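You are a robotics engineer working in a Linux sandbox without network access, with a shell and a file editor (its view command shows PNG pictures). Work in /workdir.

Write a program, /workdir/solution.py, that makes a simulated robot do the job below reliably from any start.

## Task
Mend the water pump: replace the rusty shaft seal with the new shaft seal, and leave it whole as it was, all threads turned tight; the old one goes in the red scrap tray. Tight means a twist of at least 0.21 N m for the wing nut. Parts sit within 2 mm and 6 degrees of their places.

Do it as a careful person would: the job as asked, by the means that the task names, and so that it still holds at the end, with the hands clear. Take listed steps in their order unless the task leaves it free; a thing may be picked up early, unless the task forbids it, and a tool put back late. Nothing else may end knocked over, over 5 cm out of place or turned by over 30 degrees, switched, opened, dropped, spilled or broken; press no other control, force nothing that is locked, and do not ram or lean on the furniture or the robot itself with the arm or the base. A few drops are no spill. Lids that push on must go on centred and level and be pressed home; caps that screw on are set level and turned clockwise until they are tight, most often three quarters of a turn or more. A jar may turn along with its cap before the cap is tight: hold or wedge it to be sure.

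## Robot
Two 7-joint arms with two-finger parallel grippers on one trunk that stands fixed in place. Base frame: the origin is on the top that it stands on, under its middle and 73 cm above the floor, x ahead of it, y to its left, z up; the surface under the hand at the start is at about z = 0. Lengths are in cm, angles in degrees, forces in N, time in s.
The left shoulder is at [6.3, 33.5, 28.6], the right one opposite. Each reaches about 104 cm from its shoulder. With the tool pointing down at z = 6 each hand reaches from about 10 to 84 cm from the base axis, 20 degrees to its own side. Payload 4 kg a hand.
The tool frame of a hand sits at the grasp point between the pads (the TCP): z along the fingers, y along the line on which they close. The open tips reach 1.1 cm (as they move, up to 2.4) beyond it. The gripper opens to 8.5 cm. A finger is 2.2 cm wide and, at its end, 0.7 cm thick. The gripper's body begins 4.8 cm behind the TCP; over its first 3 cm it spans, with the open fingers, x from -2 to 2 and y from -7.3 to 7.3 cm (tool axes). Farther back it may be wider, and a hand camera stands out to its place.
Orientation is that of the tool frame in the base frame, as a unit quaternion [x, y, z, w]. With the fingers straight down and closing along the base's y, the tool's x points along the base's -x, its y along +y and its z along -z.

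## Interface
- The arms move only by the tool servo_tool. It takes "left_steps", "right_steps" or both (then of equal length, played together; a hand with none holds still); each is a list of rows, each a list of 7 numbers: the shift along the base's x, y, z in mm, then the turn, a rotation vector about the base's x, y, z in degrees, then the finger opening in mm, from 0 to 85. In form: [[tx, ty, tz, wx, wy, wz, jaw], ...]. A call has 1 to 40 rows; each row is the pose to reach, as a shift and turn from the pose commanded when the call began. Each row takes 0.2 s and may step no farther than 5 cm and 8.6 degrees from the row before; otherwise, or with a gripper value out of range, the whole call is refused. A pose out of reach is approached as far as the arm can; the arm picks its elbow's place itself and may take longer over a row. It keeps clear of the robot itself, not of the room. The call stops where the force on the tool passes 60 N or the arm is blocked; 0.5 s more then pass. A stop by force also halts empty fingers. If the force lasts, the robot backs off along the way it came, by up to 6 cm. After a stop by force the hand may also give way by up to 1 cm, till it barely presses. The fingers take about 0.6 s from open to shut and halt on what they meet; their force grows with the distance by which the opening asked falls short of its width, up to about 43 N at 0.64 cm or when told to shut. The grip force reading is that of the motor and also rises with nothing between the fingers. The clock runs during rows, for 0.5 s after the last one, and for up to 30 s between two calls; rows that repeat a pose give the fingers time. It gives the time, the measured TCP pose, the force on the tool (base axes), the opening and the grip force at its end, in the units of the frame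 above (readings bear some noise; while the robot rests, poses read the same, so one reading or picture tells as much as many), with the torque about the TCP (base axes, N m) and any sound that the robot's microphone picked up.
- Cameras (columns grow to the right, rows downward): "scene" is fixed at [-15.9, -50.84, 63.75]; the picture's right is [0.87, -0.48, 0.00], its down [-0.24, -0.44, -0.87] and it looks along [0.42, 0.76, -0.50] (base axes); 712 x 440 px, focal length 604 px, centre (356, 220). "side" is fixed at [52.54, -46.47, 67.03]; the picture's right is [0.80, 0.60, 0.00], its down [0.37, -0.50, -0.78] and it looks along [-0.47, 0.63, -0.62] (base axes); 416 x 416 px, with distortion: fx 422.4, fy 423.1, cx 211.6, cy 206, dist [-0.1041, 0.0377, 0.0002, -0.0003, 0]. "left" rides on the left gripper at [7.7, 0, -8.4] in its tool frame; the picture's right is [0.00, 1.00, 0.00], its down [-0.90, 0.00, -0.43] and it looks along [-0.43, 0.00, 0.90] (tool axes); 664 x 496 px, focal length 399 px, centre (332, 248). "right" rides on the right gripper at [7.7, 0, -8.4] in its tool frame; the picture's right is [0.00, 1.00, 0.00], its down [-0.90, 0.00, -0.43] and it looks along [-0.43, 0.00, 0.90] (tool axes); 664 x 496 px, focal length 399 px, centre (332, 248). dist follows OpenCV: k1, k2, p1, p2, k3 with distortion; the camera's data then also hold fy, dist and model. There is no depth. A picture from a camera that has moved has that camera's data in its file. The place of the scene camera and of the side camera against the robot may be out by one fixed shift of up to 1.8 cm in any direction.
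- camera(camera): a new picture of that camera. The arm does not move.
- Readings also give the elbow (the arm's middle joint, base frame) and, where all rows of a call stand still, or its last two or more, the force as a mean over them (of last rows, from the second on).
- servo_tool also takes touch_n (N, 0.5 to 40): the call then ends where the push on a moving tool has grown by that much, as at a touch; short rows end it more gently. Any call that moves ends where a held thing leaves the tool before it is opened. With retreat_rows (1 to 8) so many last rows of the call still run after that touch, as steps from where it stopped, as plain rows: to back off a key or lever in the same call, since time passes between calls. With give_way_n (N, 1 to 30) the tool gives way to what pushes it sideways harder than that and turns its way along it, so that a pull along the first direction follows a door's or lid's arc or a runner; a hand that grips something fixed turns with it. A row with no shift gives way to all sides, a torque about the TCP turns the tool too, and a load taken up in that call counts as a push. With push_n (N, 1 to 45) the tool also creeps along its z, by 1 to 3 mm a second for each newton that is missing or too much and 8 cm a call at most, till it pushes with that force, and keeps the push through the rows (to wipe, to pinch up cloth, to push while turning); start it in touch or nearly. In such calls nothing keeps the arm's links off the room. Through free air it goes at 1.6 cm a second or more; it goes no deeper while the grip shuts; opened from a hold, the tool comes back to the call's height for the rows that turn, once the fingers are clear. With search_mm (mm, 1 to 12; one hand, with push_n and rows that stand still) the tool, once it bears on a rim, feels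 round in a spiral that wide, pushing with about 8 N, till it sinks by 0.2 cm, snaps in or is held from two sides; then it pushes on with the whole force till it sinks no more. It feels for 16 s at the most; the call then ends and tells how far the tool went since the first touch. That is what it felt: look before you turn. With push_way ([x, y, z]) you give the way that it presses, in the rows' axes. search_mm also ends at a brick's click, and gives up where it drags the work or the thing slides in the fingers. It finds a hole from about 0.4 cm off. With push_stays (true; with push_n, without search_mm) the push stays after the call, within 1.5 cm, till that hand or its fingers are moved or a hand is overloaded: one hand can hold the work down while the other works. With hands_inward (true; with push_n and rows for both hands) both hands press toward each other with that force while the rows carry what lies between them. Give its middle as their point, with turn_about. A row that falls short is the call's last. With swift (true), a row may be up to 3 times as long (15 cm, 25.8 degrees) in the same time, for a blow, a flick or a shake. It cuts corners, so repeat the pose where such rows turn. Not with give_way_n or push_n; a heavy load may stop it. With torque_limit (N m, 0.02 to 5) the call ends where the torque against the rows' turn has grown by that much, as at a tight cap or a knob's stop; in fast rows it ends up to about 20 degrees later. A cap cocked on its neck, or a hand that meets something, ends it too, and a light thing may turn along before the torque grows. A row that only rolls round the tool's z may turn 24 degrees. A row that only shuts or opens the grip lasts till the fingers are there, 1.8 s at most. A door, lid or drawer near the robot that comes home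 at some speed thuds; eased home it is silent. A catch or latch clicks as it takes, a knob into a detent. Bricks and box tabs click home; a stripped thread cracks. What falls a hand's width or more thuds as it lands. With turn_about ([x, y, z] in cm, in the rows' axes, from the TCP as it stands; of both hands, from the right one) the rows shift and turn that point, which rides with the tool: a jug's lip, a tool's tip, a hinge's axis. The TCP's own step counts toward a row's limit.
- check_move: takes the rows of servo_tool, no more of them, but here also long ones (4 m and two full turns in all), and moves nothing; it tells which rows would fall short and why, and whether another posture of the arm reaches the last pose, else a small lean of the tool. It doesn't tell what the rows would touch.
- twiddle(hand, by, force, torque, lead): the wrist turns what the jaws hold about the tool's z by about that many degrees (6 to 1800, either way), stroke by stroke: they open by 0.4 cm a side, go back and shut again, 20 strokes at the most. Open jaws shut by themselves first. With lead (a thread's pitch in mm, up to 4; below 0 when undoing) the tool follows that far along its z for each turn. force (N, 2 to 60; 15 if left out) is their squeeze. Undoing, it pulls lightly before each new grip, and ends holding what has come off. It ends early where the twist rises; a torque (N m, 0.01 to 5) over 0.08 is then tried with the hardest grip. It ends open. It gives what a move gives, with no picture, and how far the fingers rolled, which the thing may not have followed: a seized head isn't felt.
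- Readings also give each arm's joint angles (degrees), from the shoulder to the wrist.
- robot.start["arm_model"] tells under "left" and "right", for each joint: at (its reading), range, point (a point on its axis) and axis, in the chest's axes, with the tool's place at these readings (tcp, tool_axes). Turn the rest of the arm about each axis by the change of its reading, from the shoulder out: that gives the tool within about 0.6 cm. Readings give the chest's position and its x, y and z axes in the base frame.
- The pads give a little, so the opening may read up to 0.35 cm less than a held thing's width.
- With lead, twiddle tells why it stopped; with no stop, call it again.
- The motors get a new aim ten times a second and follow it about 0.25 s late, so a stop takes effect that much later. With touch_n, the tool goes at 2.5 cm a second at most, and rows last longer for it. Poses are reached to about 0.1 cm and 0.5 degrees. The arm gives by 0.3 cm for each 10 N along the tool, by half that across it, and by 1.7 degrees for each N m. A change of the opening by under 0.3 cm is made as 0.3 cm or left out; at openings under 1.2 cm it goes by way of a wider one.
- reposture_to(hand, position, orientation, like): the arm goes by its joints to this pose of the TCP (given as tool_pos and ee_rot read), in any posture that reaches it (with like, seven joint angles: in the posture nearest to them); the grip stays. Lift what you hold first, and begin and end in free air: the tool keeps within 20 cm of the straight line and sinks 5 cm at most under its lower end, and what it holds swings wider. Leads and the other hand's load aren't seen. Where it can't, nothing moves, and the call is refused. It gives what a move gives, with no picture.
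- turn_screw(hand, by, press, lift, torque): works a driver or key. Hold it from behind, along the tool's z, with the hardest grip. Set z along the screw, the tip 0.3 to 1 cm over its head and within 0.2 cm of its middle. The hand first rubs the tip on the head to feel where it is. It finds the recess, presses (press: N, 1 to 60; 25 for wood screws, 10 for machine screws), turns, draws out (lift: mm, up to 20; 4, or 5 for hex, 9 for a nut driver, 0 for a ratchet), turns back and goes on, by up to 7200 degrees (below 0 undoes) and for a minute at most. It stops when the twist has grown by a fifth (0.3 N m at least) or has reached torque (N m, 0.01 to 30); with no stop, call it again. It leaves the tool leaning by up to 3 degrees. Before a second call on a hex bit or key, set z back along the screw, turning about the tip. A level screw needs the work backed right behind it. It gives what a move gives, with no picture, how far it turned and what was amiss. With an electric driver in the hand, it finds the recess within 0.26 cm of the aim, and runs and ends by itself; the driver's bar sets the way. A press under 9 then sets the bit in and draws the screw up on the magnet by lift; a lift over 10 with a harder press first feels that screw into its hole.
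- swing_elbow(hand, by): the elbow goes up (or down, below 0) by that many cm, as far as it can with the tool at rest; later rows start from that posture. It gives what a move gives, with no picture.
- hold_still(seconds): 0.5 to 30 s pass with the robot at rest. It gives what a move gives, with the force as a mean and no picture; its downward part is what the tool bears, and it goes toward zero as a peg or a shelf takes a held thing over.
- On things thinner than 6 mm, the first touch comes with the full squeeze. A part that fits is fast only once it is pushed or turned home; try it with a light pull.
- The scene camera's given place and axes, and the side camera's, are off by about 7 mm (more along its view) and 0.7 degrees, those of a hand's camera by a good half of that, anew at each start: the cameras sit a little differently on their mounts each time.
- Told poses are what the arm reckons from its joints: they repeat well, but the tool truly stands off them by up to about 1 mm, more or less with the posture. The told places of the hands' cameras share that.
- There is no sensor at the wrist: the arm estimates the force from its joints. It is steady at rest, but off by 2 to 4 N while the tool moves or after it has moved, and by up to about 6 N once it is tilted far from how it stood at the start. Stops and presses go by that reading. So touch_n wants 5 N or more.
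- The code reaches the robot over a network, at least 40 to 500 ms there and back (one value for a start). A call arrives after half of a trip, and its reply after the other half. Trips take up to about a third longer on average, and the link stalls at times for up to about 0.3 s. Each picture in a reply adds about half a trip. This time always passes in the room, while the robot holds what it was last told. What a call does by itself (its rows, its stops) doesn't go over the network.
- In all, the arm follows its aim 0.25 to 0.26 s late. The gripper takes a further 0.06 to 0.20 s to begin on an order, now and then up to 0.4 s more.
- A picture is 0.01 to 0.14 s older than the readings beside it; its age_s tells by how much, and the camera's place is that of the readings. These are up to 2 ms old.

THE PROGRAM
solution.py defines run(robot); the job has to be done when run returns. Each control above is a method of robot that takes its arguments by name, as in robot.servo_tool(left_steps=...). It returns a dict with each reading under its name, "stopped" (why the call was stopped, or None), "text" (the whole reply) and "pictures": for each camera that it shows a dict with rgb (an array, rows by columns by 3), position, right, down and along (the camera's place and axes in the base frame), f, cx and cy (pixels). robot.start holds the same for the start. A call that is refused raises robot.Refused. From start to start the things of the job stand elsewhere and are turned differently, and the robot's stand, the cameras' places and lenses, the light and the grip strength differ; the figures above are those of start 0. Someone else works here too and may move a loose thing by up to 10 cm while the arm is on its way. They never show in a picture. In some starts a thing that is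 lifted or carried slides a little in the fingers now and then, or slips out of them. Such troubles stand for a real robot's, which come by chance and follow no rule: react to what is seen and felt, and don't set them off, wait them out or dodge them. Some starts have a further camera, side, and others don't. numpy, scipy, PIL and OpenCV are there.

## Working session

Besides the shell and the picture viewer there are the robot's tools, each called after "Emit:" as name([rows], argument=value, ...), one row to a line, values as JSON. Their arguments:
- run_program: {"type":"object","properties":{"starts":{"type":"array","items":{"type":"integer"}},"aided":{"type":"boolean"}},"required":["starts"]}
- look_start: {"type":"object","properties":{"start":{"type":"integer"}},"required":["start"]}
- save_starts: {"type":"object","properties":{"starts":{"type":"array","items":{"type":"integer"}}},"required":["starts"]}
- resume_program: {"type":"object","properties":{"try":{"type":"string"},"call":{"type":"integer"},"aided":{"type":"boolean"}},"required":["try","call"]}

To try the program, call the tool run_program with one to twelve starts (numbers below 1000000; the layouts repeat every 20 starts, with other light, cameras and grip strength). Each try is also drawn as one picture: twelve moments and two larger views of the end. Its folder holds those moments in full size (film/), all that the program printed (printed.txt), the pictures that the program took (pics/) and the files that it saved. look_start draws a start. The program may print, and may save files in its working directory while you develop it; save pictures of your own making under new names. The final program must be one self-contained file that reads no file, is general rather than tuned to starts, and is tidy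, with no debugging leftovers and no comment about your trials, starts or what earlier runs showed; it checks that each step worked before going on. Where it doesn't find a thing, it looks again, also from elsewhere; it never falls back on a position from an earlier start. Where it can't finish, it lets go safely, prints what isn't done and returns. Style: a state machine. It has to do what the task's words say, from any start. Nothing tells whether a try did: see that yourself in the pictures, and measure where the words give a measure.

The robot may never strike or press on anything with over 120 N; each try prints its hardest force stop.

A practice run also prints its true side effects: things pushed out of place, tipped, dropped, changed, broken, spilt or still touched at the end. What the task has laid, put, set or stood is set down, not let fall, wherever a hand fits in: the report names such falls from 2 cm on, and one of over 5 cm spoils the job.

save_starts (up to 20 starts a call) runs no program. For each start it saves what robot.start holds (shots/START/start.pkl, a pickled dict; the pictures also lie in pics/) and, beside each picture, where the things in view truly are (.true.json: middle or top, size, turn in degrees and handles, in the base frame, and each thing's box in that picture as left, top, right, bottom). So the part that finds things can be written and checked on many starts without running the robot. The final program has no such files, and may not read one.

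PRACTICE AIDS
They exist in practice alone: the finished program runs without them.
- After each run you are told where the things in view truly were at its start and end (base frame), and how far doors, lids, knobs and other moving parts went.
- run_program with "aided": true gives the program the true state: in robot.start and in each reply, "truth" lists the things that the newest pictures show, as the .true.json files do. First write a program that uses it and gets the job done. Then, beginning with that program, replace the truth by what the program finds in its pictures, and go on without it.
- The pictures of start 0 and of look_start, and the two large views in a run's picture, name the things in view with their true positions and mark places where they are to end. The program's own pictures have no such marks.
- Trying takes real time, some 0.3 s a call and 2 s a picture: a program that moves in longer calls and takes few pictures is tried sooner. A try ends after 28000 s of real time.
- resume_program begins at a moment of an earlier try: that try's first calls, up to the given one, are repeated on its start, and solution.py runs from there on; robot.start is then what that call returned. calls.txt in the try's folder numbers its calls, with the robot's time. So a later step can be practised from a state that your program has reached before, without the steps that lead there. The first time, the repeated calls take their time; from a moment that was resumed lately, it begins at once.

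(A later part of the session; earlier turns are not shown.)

Emit:
run_program(starts=[1,4,8,9,11,13,16,38,22,26,45,30], aided=true)

```text
start 1: the program ran to its end; ended at 998 s after 435 calls; force stops 0; side effects: none; picture: runs/028_start1/film.png
truly, at the start (base frame, cm): new shaft seal middle [31.9, 9.5, 0.8], turned 110.0 degrees; brass impeller middle [24.0, -7.0, 13.2], turned -90.0 degrees; pump cover middle [22.8, -7.0, 13.4], turned -90.0 degrees; wing nut middle [24.0, -1.4, 15.0], turned -90.0 degrees; wing nut middle [24.0, -12.6, 15.0], turned -90.0 degrees; red scrap tray top [14.5, 11.7, 0.4], turned -68.0 degrees; leaflet middle [51.2, -13.9, 13.3], turned -84.0 degrees
truly, at the end (base frame, cm): brass impeller middle [24.0, -7.0, 13.2], turned -91.0 degrees; pump cover middle [22.8, -7.0, 13.4], turned -90.0 degrees; wing nut middle [24.0, -1.4, 15.7], turned -67.0 degrees; wing nut middle [24.0, -12.6, 15.7], turned 109.0 degrees; rusty shaft seal middle [14.4, 11.6, 1.2], turned -89.0 degrees; red scrap tray top [14.5, 11.7, 0.4], turned -68.0 degrees; red scrap tray middle [14.5, 11.7, 1.5], turned -68.0 degrees; leaflet middle [51.2, -13.9, 13.3], turned -84.0 degrees
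   pic74 inspect second wing nut (24.02 -1.45 14.69 y-157.5 l0.0) s0.75 err [ 0.02 -0.05 -0.06] ty23 tl0
[choose] #433 t991 cpu186 left second wing nut pump (24.07 -1.39 22.34 y-156.2 l179.9) w4.52
[choose] #433 t991 cpu186 left second wing nut pump (24.07 -1.39 22.34 y-156.2 l179.9) w4.52
[withdraw] #433 t991 cpu186 left second wing nut pump (24.07 -1.39 22.34 y-156.2 l179.9) w4.52
[report] #435 t998 cpu186 left second wing nut pump (24.07 -1.39 30.00 y-156.2 l179.9) w4.52
The pump is mended.

start 4: the program ran to its end; ended at 1311 s after 548 calls; force stops 0; side effects: none; picture: runs/028_start4/film.png
truly, at the start (base frame, cm): new shaft seal middle [30.5, 4.0, 0.8], turned 51.0 degrees; brass impeller middle [24.0, -7.0, 13.2], turned -90.0 degrees; pump cover middle [22.8, -7.0, 13.4], turned -90.0 degrees; wing nut middle [24.0, -1.4, 15.0], turned -90.0 degrees; wing nut middle [24.0, -12.6, 15.0], turned -90.0 degrees; red scrap tray top [15.0, 10.2, 0.4], turned -150.0 degrees; leaflet middle [49.4, -10.0, 13.3], turned -83.0 degrees
truly, at the end (base frame, cm): new shaft seal middle [24.0, -7.0, 11.5], turned -121.0 degrees; brass impeller middle [24.0, -7.0, 13.2], turned -2.0 degrees; pump cover middle [47.4, 23.0, 3.0], turned -29.0 degrees; wing nut middle [35.0, 17.0, 1.0], turned -150.0 degrees; wing nut middle [24.0, -22.0, 1.0], turned -170.0 degrees; rusty shaft seal middle [15.0, 10.3, 1.2], turned 150.0 degrees; red scrap tray top [15.0, 10.2, 0.4], turned -150.0 degrees; leaflet middle [49.4, -10.0, 13.3], turned -83.0 degrees; red scrap tray middle [15.0, 10.2, 1.5], turned -150.0 degrees
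] #545 t1300 cpu354 left impeller bench (24.10 -6.24 18.60 y-107.8 l130.6) w6.95
[let_go] #545 t1300 cpu354 left impeller bench (24.10 -6.24 18.60 y-107.8 l130.6) w6.95
[withdraw] #546 t1303 cpu354 left impeller bench (24.10 -6.24 18.60 y-107.8 l130.6) w8.53
[report] #548 t1311 cpu354 left impeller bench (24.10 -6.24 30.00 y-107.8 l130.6) w8.53
Not done: the impeller is not on the pump; the cover is not on the pump; the first wing nut is not on the pump; the second wing nut is not on the pump.

start 8: the program ran to its end; ended at 2342 s after 790 calls; force stops 0; side effects: none; picture: runs/028_start8/film.png
truly, at the start (base frame, cm): new shaft seal middle [27.0, 6.3, 0.8], turned -72.0 degrees; brass impeller middle [24.0, -7.0, 13.2], turned -90.0 degrees; pump cover middle [22.8, -7.0, 13.4], turned -90.0 degrees; wing nut middle [24.0, -1.4, 15.0], turned -90.0 degrees; wing nut middle [24.0, -12.6, 15.0], turned -90.0 degrees; red scrap tray top [12.5, 16.3, 0.4], turned 63.0 degrees; leaflet middle [44.9, 5.1, 13.3], turned -84.0 degrees
truly, at the end (base frame, cm): new shaft seal middle [24.0, -7.0, 11.5], turned -81.0 degrees; brass impeller middle [23.4, 7.3, 1.0], turned -94.0 degrees; pump cover middle [35.8, -29.0, 3.0], turned -90.0 degrees; wing nut middle [9.0, -17.0, 1.0], turned 150.0 degrees; wing nut middle [24.0, -22.0, 1.0], turned -170.0 degrees; rusty shaft seal middle [10.9, 13.7, 1.2], turned -156.0 degrees; red scrap tray top [12.3, 16.5, 0.4], turned 65.0 degrees; leaflet middle [45.0, 5.2, 13.3], turned -84.0 degrees; red scrap tray middle [12.3, 16.5, 1.5], turned 65.0 degrees
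eller

[give_up] #786 t2323 cpu762 left impeller bench (27.31 9.91 8.76 y32.9 l148.8) w7.04
[let_go] #786 t2323 cpu762 left impeller bench (27.31 9.91 8.76 y32.9 l148.8) w7.04
[withdraw] #787 t2327 cpu763 left impeller bench (27.31 9.91 8.76 y32.9 l148.8) w8.52
[report] #790 t2342 cpu763 left impeller bench (27.31 9.91 30.00 y32.9 l148.8) w8.52
Not done: the impeller is not on the pump; the cover is not on the pump; the first wing nut is not on the pump; the second wing nut is not on the pump.

start 9: the program ran to its end; ended at 869 s after 346 calls; force stops 0; side effects: none; picture: runs/028_start9/film.png
truly, at the start (base frame, cm): new shaft seal middle [16.0, 10.6, 0.8], turned -54.0 degrees; brass impeller middle [29.0, -12.0, 13.2], turned -90.0 degrees; pump cover middle [27.8, -12.0, 13.4], turned -90.0 degrees; wing nut middle [29.0, -6.4, 15.0], turned -90.0 degrees; wing nut middle [29.0, -17.6, 15.0], turned -90.0 degrees; red scrap tray top [33.5, 8.7, 0.4], turned -54.0 degrees; leaflet middle [53.6, -13.0, 13.3], turned -89.0 degrees; red scrap tray middle [33.5, 8.7, 1.5], turned -54.0 degrees
truly, at the end (base frame, cm): new shaft seal middle [29.0, -12.0, 11.5], turned -82.0 degrees; brass impeller middle [29.0, -12.0, 13.2], turned -31.0 degrees; pump cover middle [27.8, -12.0, 13.4], turned -90.0 degrees; wing nut middle [29.0, -6.4, 15.7], turned 117.0 degrees; wing nut middle [29.0, -17.6, 15.7], turned -71.0 degrees; rusty shaft seal middle [33.5, 8.5, 1.2], turned -71.0 degrees; red scrap tray top [33.5, 8.7, 0.4], turned -54.0 degrees; leaflet middle [53.6, -13.0, 13.3], turned -89.0 degrees; red scrap tray middle [33.5, 8.7, 1.5], turned -54.0 degrees
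   pic56 inspect second wing nut (28.97 -6.33 14.70 y27.0 l0.0) s0.77 err [-0.03  0.07 -0.05] ty-153 tl0
[choose] #344 t861 cpu186 left second wing nut pump (29.01 -6.30 22.32 y-152.5 l179.8) w4.51
[choose] #344 t861 cpu186 left second wing nut pump (29.01 -6.30 22.32 y-152.5 l179.8) w4.51
[withdraw] #344 t861 cpu186 left second wing nut pump (29.01 -6.30 22.32 y-152.5 l179.8) w4.51
[report] #346 t868 cpu186 left second wing nut pump (29.01 -6.30 30.00 y-152.5 l179.8) w4.51
The pump is mended.

start 11: the program ran to its end; ended at 1140 s after 410 calls; force stops 0; side effects: none; picture: runs/028_start11/film.png
truly, at the start (base frame, cm): new shaft seal middle [27.2, -27.0, 0.8], turned 45.0 degrees; brass impeller middle [29.0, -12.0, 13.2], turned -90.0 degrees; pump cover middle [27.8, -12.0, 13.4], turned -90.0 degrees; wing nut middle [29.0, -6.4, 15.0], turned -90.0 degrees; wing nut middle [29.0, -17.6, 15.0], turned -90.0 degrees; red scrap tray top [16.6, 11.6, 0.4], turned -82.0 degrees; leaflet middle [56.8, -12.8, 13.3], turned -100.0 degrees
truly, at the end (base frame, cm): new shaft seal middle [29.0, -12.0, 11.5], turned 149.0 degrees; brass impeller middle [29.0, -12.0, 13.2], turned -90.0 degrees; pump cover middle [6.0, -23.0, 3.0], turned -166.0 degrees; wing nut middle [32.2, 13.2, 1.0], turned -22.0 degrees; wing nut middle [32.8, 4.0, 1.0], turned 12.0 degrees; rusty shaft seal middle [16.6, 11.6, 1.2], turned -170.0 degrees; red scrap tray top [16.6, 11.6, 0.4], turned -82.0 degrees; red scrap tray middle [16.6, 11.6, 1.5], turned -82.0 degrees
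65.0) w3.40
[withdraw] #408 t1133 cpu444 left cover bench (6.59 -23.79 6.74 y-121.1 l164.9) w5.97
   >> #410 servo_tool left hand out of reach, approached as far as the arm can: row 10 (row 10: the arm would meet the other arm; short by 0.3 cm and 0.0 degrees)
withdraw: the left arm fell short
[report] #410 t1140 cpu444 left cover bench (6.54 -23.71 15.74 y-121.1 l164.9) w5.97
Not done: the cover is not on the pump; the first wing nut is not on the pump; the second wing nut is not on the pump.

start 13: the program ran to its end; ended at 1518 s after 446 calls; force stops 0; side effects: pu impeller was dropped, not set down; pu cover was dropped, not set down; picture: runs/028_start13/film.png
truly, at the start (base frame, cm): new shaft seal middle [25.2, -25.6, 0.8], turned 52.0 degrees; pump cover middle [22.8, -12.0, 13.4], turned -90.0 degrees; wing nut middle [24.0, -6.4, 15.0], turned -90.0 degrees; wing nut middle [24.0, -17.6, 15.0], turned -90.0 degrees; red scrap tray top [20.8, 6.7, 0.4], turned 83.0 degrees; leaflet middle [50.7, -20.5, 13.3], turned -76.0 degrees
truly, at the end (base frame, cm): new shaft seal middle [24.0, -12.0, 11.5], turned 59.0 degrees; brass impeller middle [24.0, -12.0, 13.2], turned -91.0 degrees; pump cover middle [34.2, -0.2, 3.0], turned -58.0 degrees; wing nut middle [34.1, 6.1, 1.0], turned 176.0 degrees; wing nut middle [9.1, -13.1, 1.0], turned 110.0 degrees; red scrap tray middle [20.8, 6.7, 1.5], turned 83.0 degrees
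h>.Stuck: could not find the cover anywhere

[give_up] #443 t1506 cpu655 left cover bench (-7.85 14.04 18.41 y15.0 l165.0) w8.48
[let_go] #443 t1506 cpu655 left cover bench (-7.85 14.04 18.41 y15.0 l165.0) w8.48
[withdraw] #444 t1509 cpu655 left cover bench (-7.85 14.04 18.41 y15.0 l165.0) w8.48
[report] #446 t1518 cpu655 left cover bench (-7.85 14.04 30.00 y15.0 l165.0) w8.48
Not done: the cover is not on the pump; the first wing nut is not on the pump; the second wing nut is not on the pump.

start 16: the program ran to its end; ended at 1280 s after 465 calls; force stops 0; side effects: pu seal old was dropped, not set down; picture: runs/028_start16/film.png
truly, at the start (base frame, cm): new shaft seal middle [37.9, -6.4, 0.8], turned -130.0 degrees; brass impeller middle [29.0, -12.0, 13.2], turned -90.0 degrees; pump cover middle [27.8, -12.0, 13.4], turned -90.0 degrees; wing nut middle [29.0, -6.4, 15.0], turned -90.0 degrees; wing nut middle [29.0, -17.6, 15.0], turned -90.0 degrees; red scrap tray top [30.3, 10.4, 0.4], turned -68.0 degrees; leaflet middle [56.9, -18.5, 13.3], turned -96.0 degrees; red scrap tray middle [30.3, 10.4, 1.5], turned -68.0 degrees
truly, at the end (base frame, cm): new shaft seal middle [37.9, -6.4, 0.8], turned -130.0 degrees; brass impeller middle [45.0, 13.0, 1.0], turned -50.0 degrees; pump cover middle [7.9, -15.6, 3.0], turned -110.0 degrees; wing nut middle [19.0, 3.0, 1.0], turned -169.0 degrees; wing nut middle [26.9, -23.4, 1.0], turned 94.0 degrees; red scrap tray top [30.3, 10.4, 0.4], turned -68.0 degrees
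.51
[let_go] #462 t1268 cpu182 left rusty seal bench (-4.22 11.82 17.86 y150.0 l180.0) w8.51
[withdraw] #463 t1271 cpu182 left rusty seal bench (-4.22 11.82 17.86 y150.0 l180.0) w8.51
[report] #465 t1280 cpu182 left rusty seal bench (-4.22 11.82 30.00 y150.0 l180.0) w8.51
Not done: the new seal is not on the pump; the impeller is not on the pump; the cover is not on the pump; the first wing nut is not on the pump; the second wing nut is not on the pump; the rusty seal is not in the scrap tray.

start 38: the program ran to its end; ended at 1658 s after 610 calls; force stops 0; side effects: none; picture: runs/028_start38/film.png
truly, at the start (base frame, cm): new shaft seal middle [18.2, -6.4, 0.8], turned -144.0 degrees; pump cover middle [27.8, -17.0, 13.4], turned -90.0 degrees; wing nut middle [29.0, -11.4, 15.0], turned -90.0 degrees; wing nut middle [29.0, -22.6, 15.0], turned -90.0 degrees; red scrap tray top [27.0, 7.8, 0.4], turned -57.0 degrees; leaflet middle [59.0, -9.0, 13.3], turned -94.0 degrees; red scrap tray middle [27.0, 7.8, 1.5], turned -57.0 degrees
truly, at the end (base frame, cm): new shaft seal middle [29.0, -17.0, 11.5], turned -136.0 degrees; brass impeller middle [29.0, -17.0, 13.2], turned 89.0 degrees; pump cover middle [27.8, -17.0, 13.4], turned -90.0 degrees; wing nut middle [29.0, -11.4, 15.7], turned -66.0 degrees; wing nut middle [29.0, -22.6, 15.7], turned 106.0 degrees; rusty shaft seal middle [21.4, 4.6, 1.2], turned -56.0 degrees; red scrap tray top [21.1, 4.4, 0.4], turned -40.0 degrees; red scrap tray middle [21.1, 4.4, 1.5], turned -40.0 degrees; leaflet middle [59.0, -9.0, 13.3], turned -94.0 degrees
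   pic103 inspect second wing nut (29.01 -11.36 14.63 y24.4 l0.0) s0.69 err [ 0.02  0.04 -0.12] ty24 tl0
[choose] #608 t1650 cpu245 left second wing nut pump (29.04 -11.37 22.40 y24.6 l179.9) w4.51
[choose] #608 t1650 cpu245 left second wing nut pump (29.04 -11.37 22.40 y24.6 l179.9) w4.51
[withdraw] #608 t1650 cpu245 left second wing nut pump (29.04 -11.37 22.40 y24.6 l179.9) w4.51
[report] #610 t1658 cpu245 left second wing nut pump (29.04 -11.37 30.00 y24.6 l179.9) w4.51
The pump is mended.

start 22: the program ran to its end; ended at 1078 s after 416 calls; force stops 0; side effects: none; picture: runs/028_start22/film.png
truly, at the start (base frame, cm): new shaft seal middle [12.9, -2.7, 0.8], turned 51.0 degrees; brass impeller middle [29.0, -12.0, 13.2], turned -90.0 degrees; pump cover middle [27.8, -12.0, 13.4], turned -90.0 degrees; wing nut middle [29.0, -6.4, 15.0], turned -90.0 degrees; wing nut middle [29.0, -17.6, 15.0], turned -90.0 degrees; red scrap tray top [32.6, 18.6, 0.4], turned -82.0 degrees; leaflet middle [54.3, -14.1, 13.3], turned -88.0 degrees
truly, at the end (base frame, cm): new shaft seal middle [29.0, -12.0, 11.5], turned 73.0 degrees; brass impeller middle [29.0, -12.0, 13.2], turned -91.0 degrees; pump cover middle [27.8, -12.0, 13.4], turned -90.0 degrees; wing nut middle [29.0, -6.4, 15.7], turned 117.0 degrees; wing nut middle [29.0, -17.6, 15.7], turned -70.0 degrees; rusty shaft seal middle [32.6, 18.4, 1.2], turned -50.0 degrees; red scrap tray top [32.6, 18.6, 0.4], turned -82.0 degrees; leaflet middle [54.3, -14.1, 13.3], turned -88.0 degrees; red scrap tray middle [32.6, 18.6, 1.5], turned -82.0 degrees
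.0]
   pic72 inspect second wing nut (29.09 -6.40 14.64 y26.7 l0.0) s0.67 err [ 0.09 -0.   -0.11] ty-153 tl0
[choose] #414 t1070 cpu321 left second wing nut pump (29.07 -6.38 22.33 y27.2 l179.7) w4.51
[choose] #414 t1070 cpu321 left second wing nut pump (29.07 -6.38 22.33 y27.2 l179.7) w4.51
[withdraw] #414 t1070 cpu321 left second wing nut pump (29.07 -6.38 22.33 y27.2 l179.7) w4.51
[report] #416 t1078 cpu321 left second wing nut pump (29.07 -6.38 30.00 y27.2 l179.7) w4.51
The pump is mended.

start 26: the program ran to its end; ended at 1430 s after 535 calls; force stops 0; side effects: pu cover was dropped, not set down; pu impeller was dropped, not set down; picture: runs/028_start26/film.png
truly, at the start (base frame, cm): new shaft seal middle [14.9, -25.6, 0.8], turned 119.0 degrees; pump cover middle [17.8, -17.0, 13.4], turned -90.0 degrees; wing nut middle [19.0, -11.4, 15.0], turned -90.0 degrees; wing nut middle [19.0, -22.6, 15.0], turned -90.0 degrees; red scrap tray top [16.7, 3.0, 0.4], turned 17.0 degrees; leaflet middle [42.1, -19.8, 13.3], turned -72.0 degrees
truly, at the end (base frame, cm): new shaft seal middle [19.0, -17.0, 11.5], turned 167.0 degrees; pump cover middle [17.8, -17.0, 13.4], turned -90.0 degrees; wing nut middle [31.0, 7.0, 1.0], turned 170.0 degrees; wing nut middle [40.3, 9.3, 0.7], turned -58.0 degrees; rusty shaft seal middle [16.9, 3.1, 1.2], turned -90.0 degrees; red scrap tray top [16.8, 3.0, 0.4], turned 17.0 degrees; leaflet middle [42.8, -19.7, 13.3], turned -73.0 degrees; red scrap tray middle [16.8, 3.0, 1.5], turned 17.0 degrees
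the first wing nut

[give_up] #529 t1379 cpu524 left first wing nut open (39.18 8.81 4.73 y17.8 l135.0) w3.04
give_up: there is no free way
[let_go] #529 t1379 cpu524 left first wing nut open (39.18 8.81 4.73 y17.8 l135.0) w3.04
[withdraw] #531 t1412 cpu524 left first wing nut open (39.14 8.78 2.51 y17.6 l135.1) w5.55
[report] #535 t1430 cpu524 left first wing nut open (39.14 8.78 30.00 y17.6 l135.1) w5.55
Not done: the first wing nut is not on the pump; the second wing nut is not on the pump.

start 45: the program ran to its end; ended at 1225 s after 463 calls; force stops 0; side effects: none; picture: runs/028_start45/film.png
truly, at the start (base frame, cm): new shaft seal middle [29.1, -1.1, 0.8], turned 105.0 degrees; brass impeller middle [24.0, -12.0, 13.2], turned -90.0 degrees; pump cover middle [22.8, -12.0, 13.4], turned -90.0 degrees; wing nut middle [24.0, -6.4, 15.0], turned -90.0 degrees; wing nut middle [24.0, -17.6, 15.0], turned -90.0 degrees; red scrap tray top [18.0, 16.9, 0.4], turned -92.0 degrees; leaflet middle [49.3, -1.2, 13.3], turned -81.0 degrees; red scrap tray middle [18.0, 16.9, 1.5], turned -92.0 degrees
truly, at the end (base frame, cm): new shaft seal middle [24.0, -12.0, 11.5], turned 85.0 degrees; brass impeller middle [24.0, -12.0, 13.2], turned 133.0 degrees; pump cover middle [22.8, -12.0, 13.4], turned -90.0 degrees; wing nut middle [24.0, -6.4, 15.7], turned -71.0 degrees; wing nut middle [24.0, -17.6, 15.7], turned -75.0 degrees; rusty shaft seal middle [17.9, 14.3, 1.2], turned 170.0 degrees; red scrap tray top [18.0, 16.9, 0.4], turned -92.0 degrees; leaflet middle [50.0, -1.0, 13.3], turned -83.0 degrees; red scrap tray middle [18.0, 16.9, 1.5], turned -92.0 degrees
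 pic79 inspect second wing nut (23.98 -6.36 14.73 y20.1 l0.0) s0.76 err [-0.02  0.04 -0.02] ty19 tl0
[choose] #461 t1218 cpu371 left second wing nut pump (24.12 -6.44 22.39 y-161.2 l179.9) w4.52
[choose] #461 t1218 cpu371 left second wing nut pump (24.12 -6.44 22.39 y-161.2 l179.9) w4.52
[withdraw] #461 t1218 cpu371 left second wing nut pump (24.12 -6.44 22.39 y-161.2 l179.9) w4.52
[report] #463 t1225 cpu371 left second wing nut pump (24.12 -6.44 30.00 y-161.2 l179.9) w4.52
The pump is mended.

start 30: the program ran to its end; ended at 1903 s after 774 calls; force stops 0; side effects: none; picture: runs/028_start30/film.png
truly, at the start (base frame, cm): new shaft seal middle [33.6, 7.5, 0.8], turned 98.0 degrees; brass impeller middle [29.0, -7.0, 13.2], turned -90.0 degrees; pump cover middle [27.8, -7.0, 13.4], turned -90.0 degrees; wing nut middle [29.0, -1.4, 15.0], turned -90.0 degrees; wing nut middle [29.0, -12.6, 15.0], turned -90.0 degrees; red scrap tray top [14.0, 12.6, 0.4], turned 93.0 degrees; leaflet middle [51.9, 7.0, 13.3], turned -85.0 degrees
truly, at the end (base frame, cm): new shaft seal middle [29.0, -7.0, 11.5], turned -22.0 degrees; brass impeller middle [29.0, -7.0, 13.2], turned 149.0 degrees; pump cover middle [27.8, -6.9, 13.4], turned -90.0 degrees; wing nut middle [29.0, -1.4, 15.7], turned -60.0 degrees; wing nut middle [29.0, -12.6, 15.7], turned 113.0 degrees; rusty shaft seal middle [13.7, 10.0, 1.2], turned -112.0 degrees; red scrap tray top [13.4, 12.6, 0.4], turned 91.0 degrees; leaflet middle [51.9, 7.0, 13.3], turned -85.0 degrees; red scrap tray middle [13.4, 12.6, 1.5], turned 91.0 degrees
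0.4]
   pic153 inspect second wing nut (29.01 -1.30 14.57 y29.7 l0.0) s0.68 err [ 0.01  0.1  -0.18] ty30 tl0
[choose] #772 t1896 cpu574 left second wing nut pump (29.17 -1.48 22.74 y30.1 l171.8) w4.47
[choose] #772 t1896 cpu574 left second wing nut pump (29.17 -1.48 22.74 y30.1 l171.8) w4.47
[withdraw] #772 t1896 cpu574 left second wing nut pump (29.17 -1.48 22.74 y30.1 l171.8) w4.47
[report] #774 t1903 cpu574 left second wing nut pump (29.17 -1.48 30.00 y30.1 l171.8) w4.51
The pump is mended.
```

```bash
cd /workdir && ls && wc -l src/*.py
```

```text
build.py
calls.py
dev.py
drops.py
ed.py
harness.py
hts.py
joints.py
layouts.json
layouts.py
lens0.pkl
lib1.py
lv.py
mc.py
mk.sh
ml.py
mock.py
mont.py
odd.py
old
pics
pl.sh
pv.py
reloc.py
replay.py
runs
shots
smoke.py
solution.py
src
start0
t10.py
t11.py
t12.py
t13.py
t14.py
t15.py
t16.py
t17.py
t18.py
t19.py
t20.py
t21.py
t22.py
t23.py
t24.py
t25.py
t26.py
t27.py
t28.py
t3.py
t4.py
t5.py
t6.py
t7.py
t8.py
t9.py
tq.py
tr.py
v
x_drop.py
x_probe.py
  205 src/a_geom.py
   99 src/b_shapes.py
  381 src/c_view.py
  198 src/d_arm.py
  208 src/e_scene.py
  208 src/f_plan.py
  553 src/g_job.py
 1852 total
```

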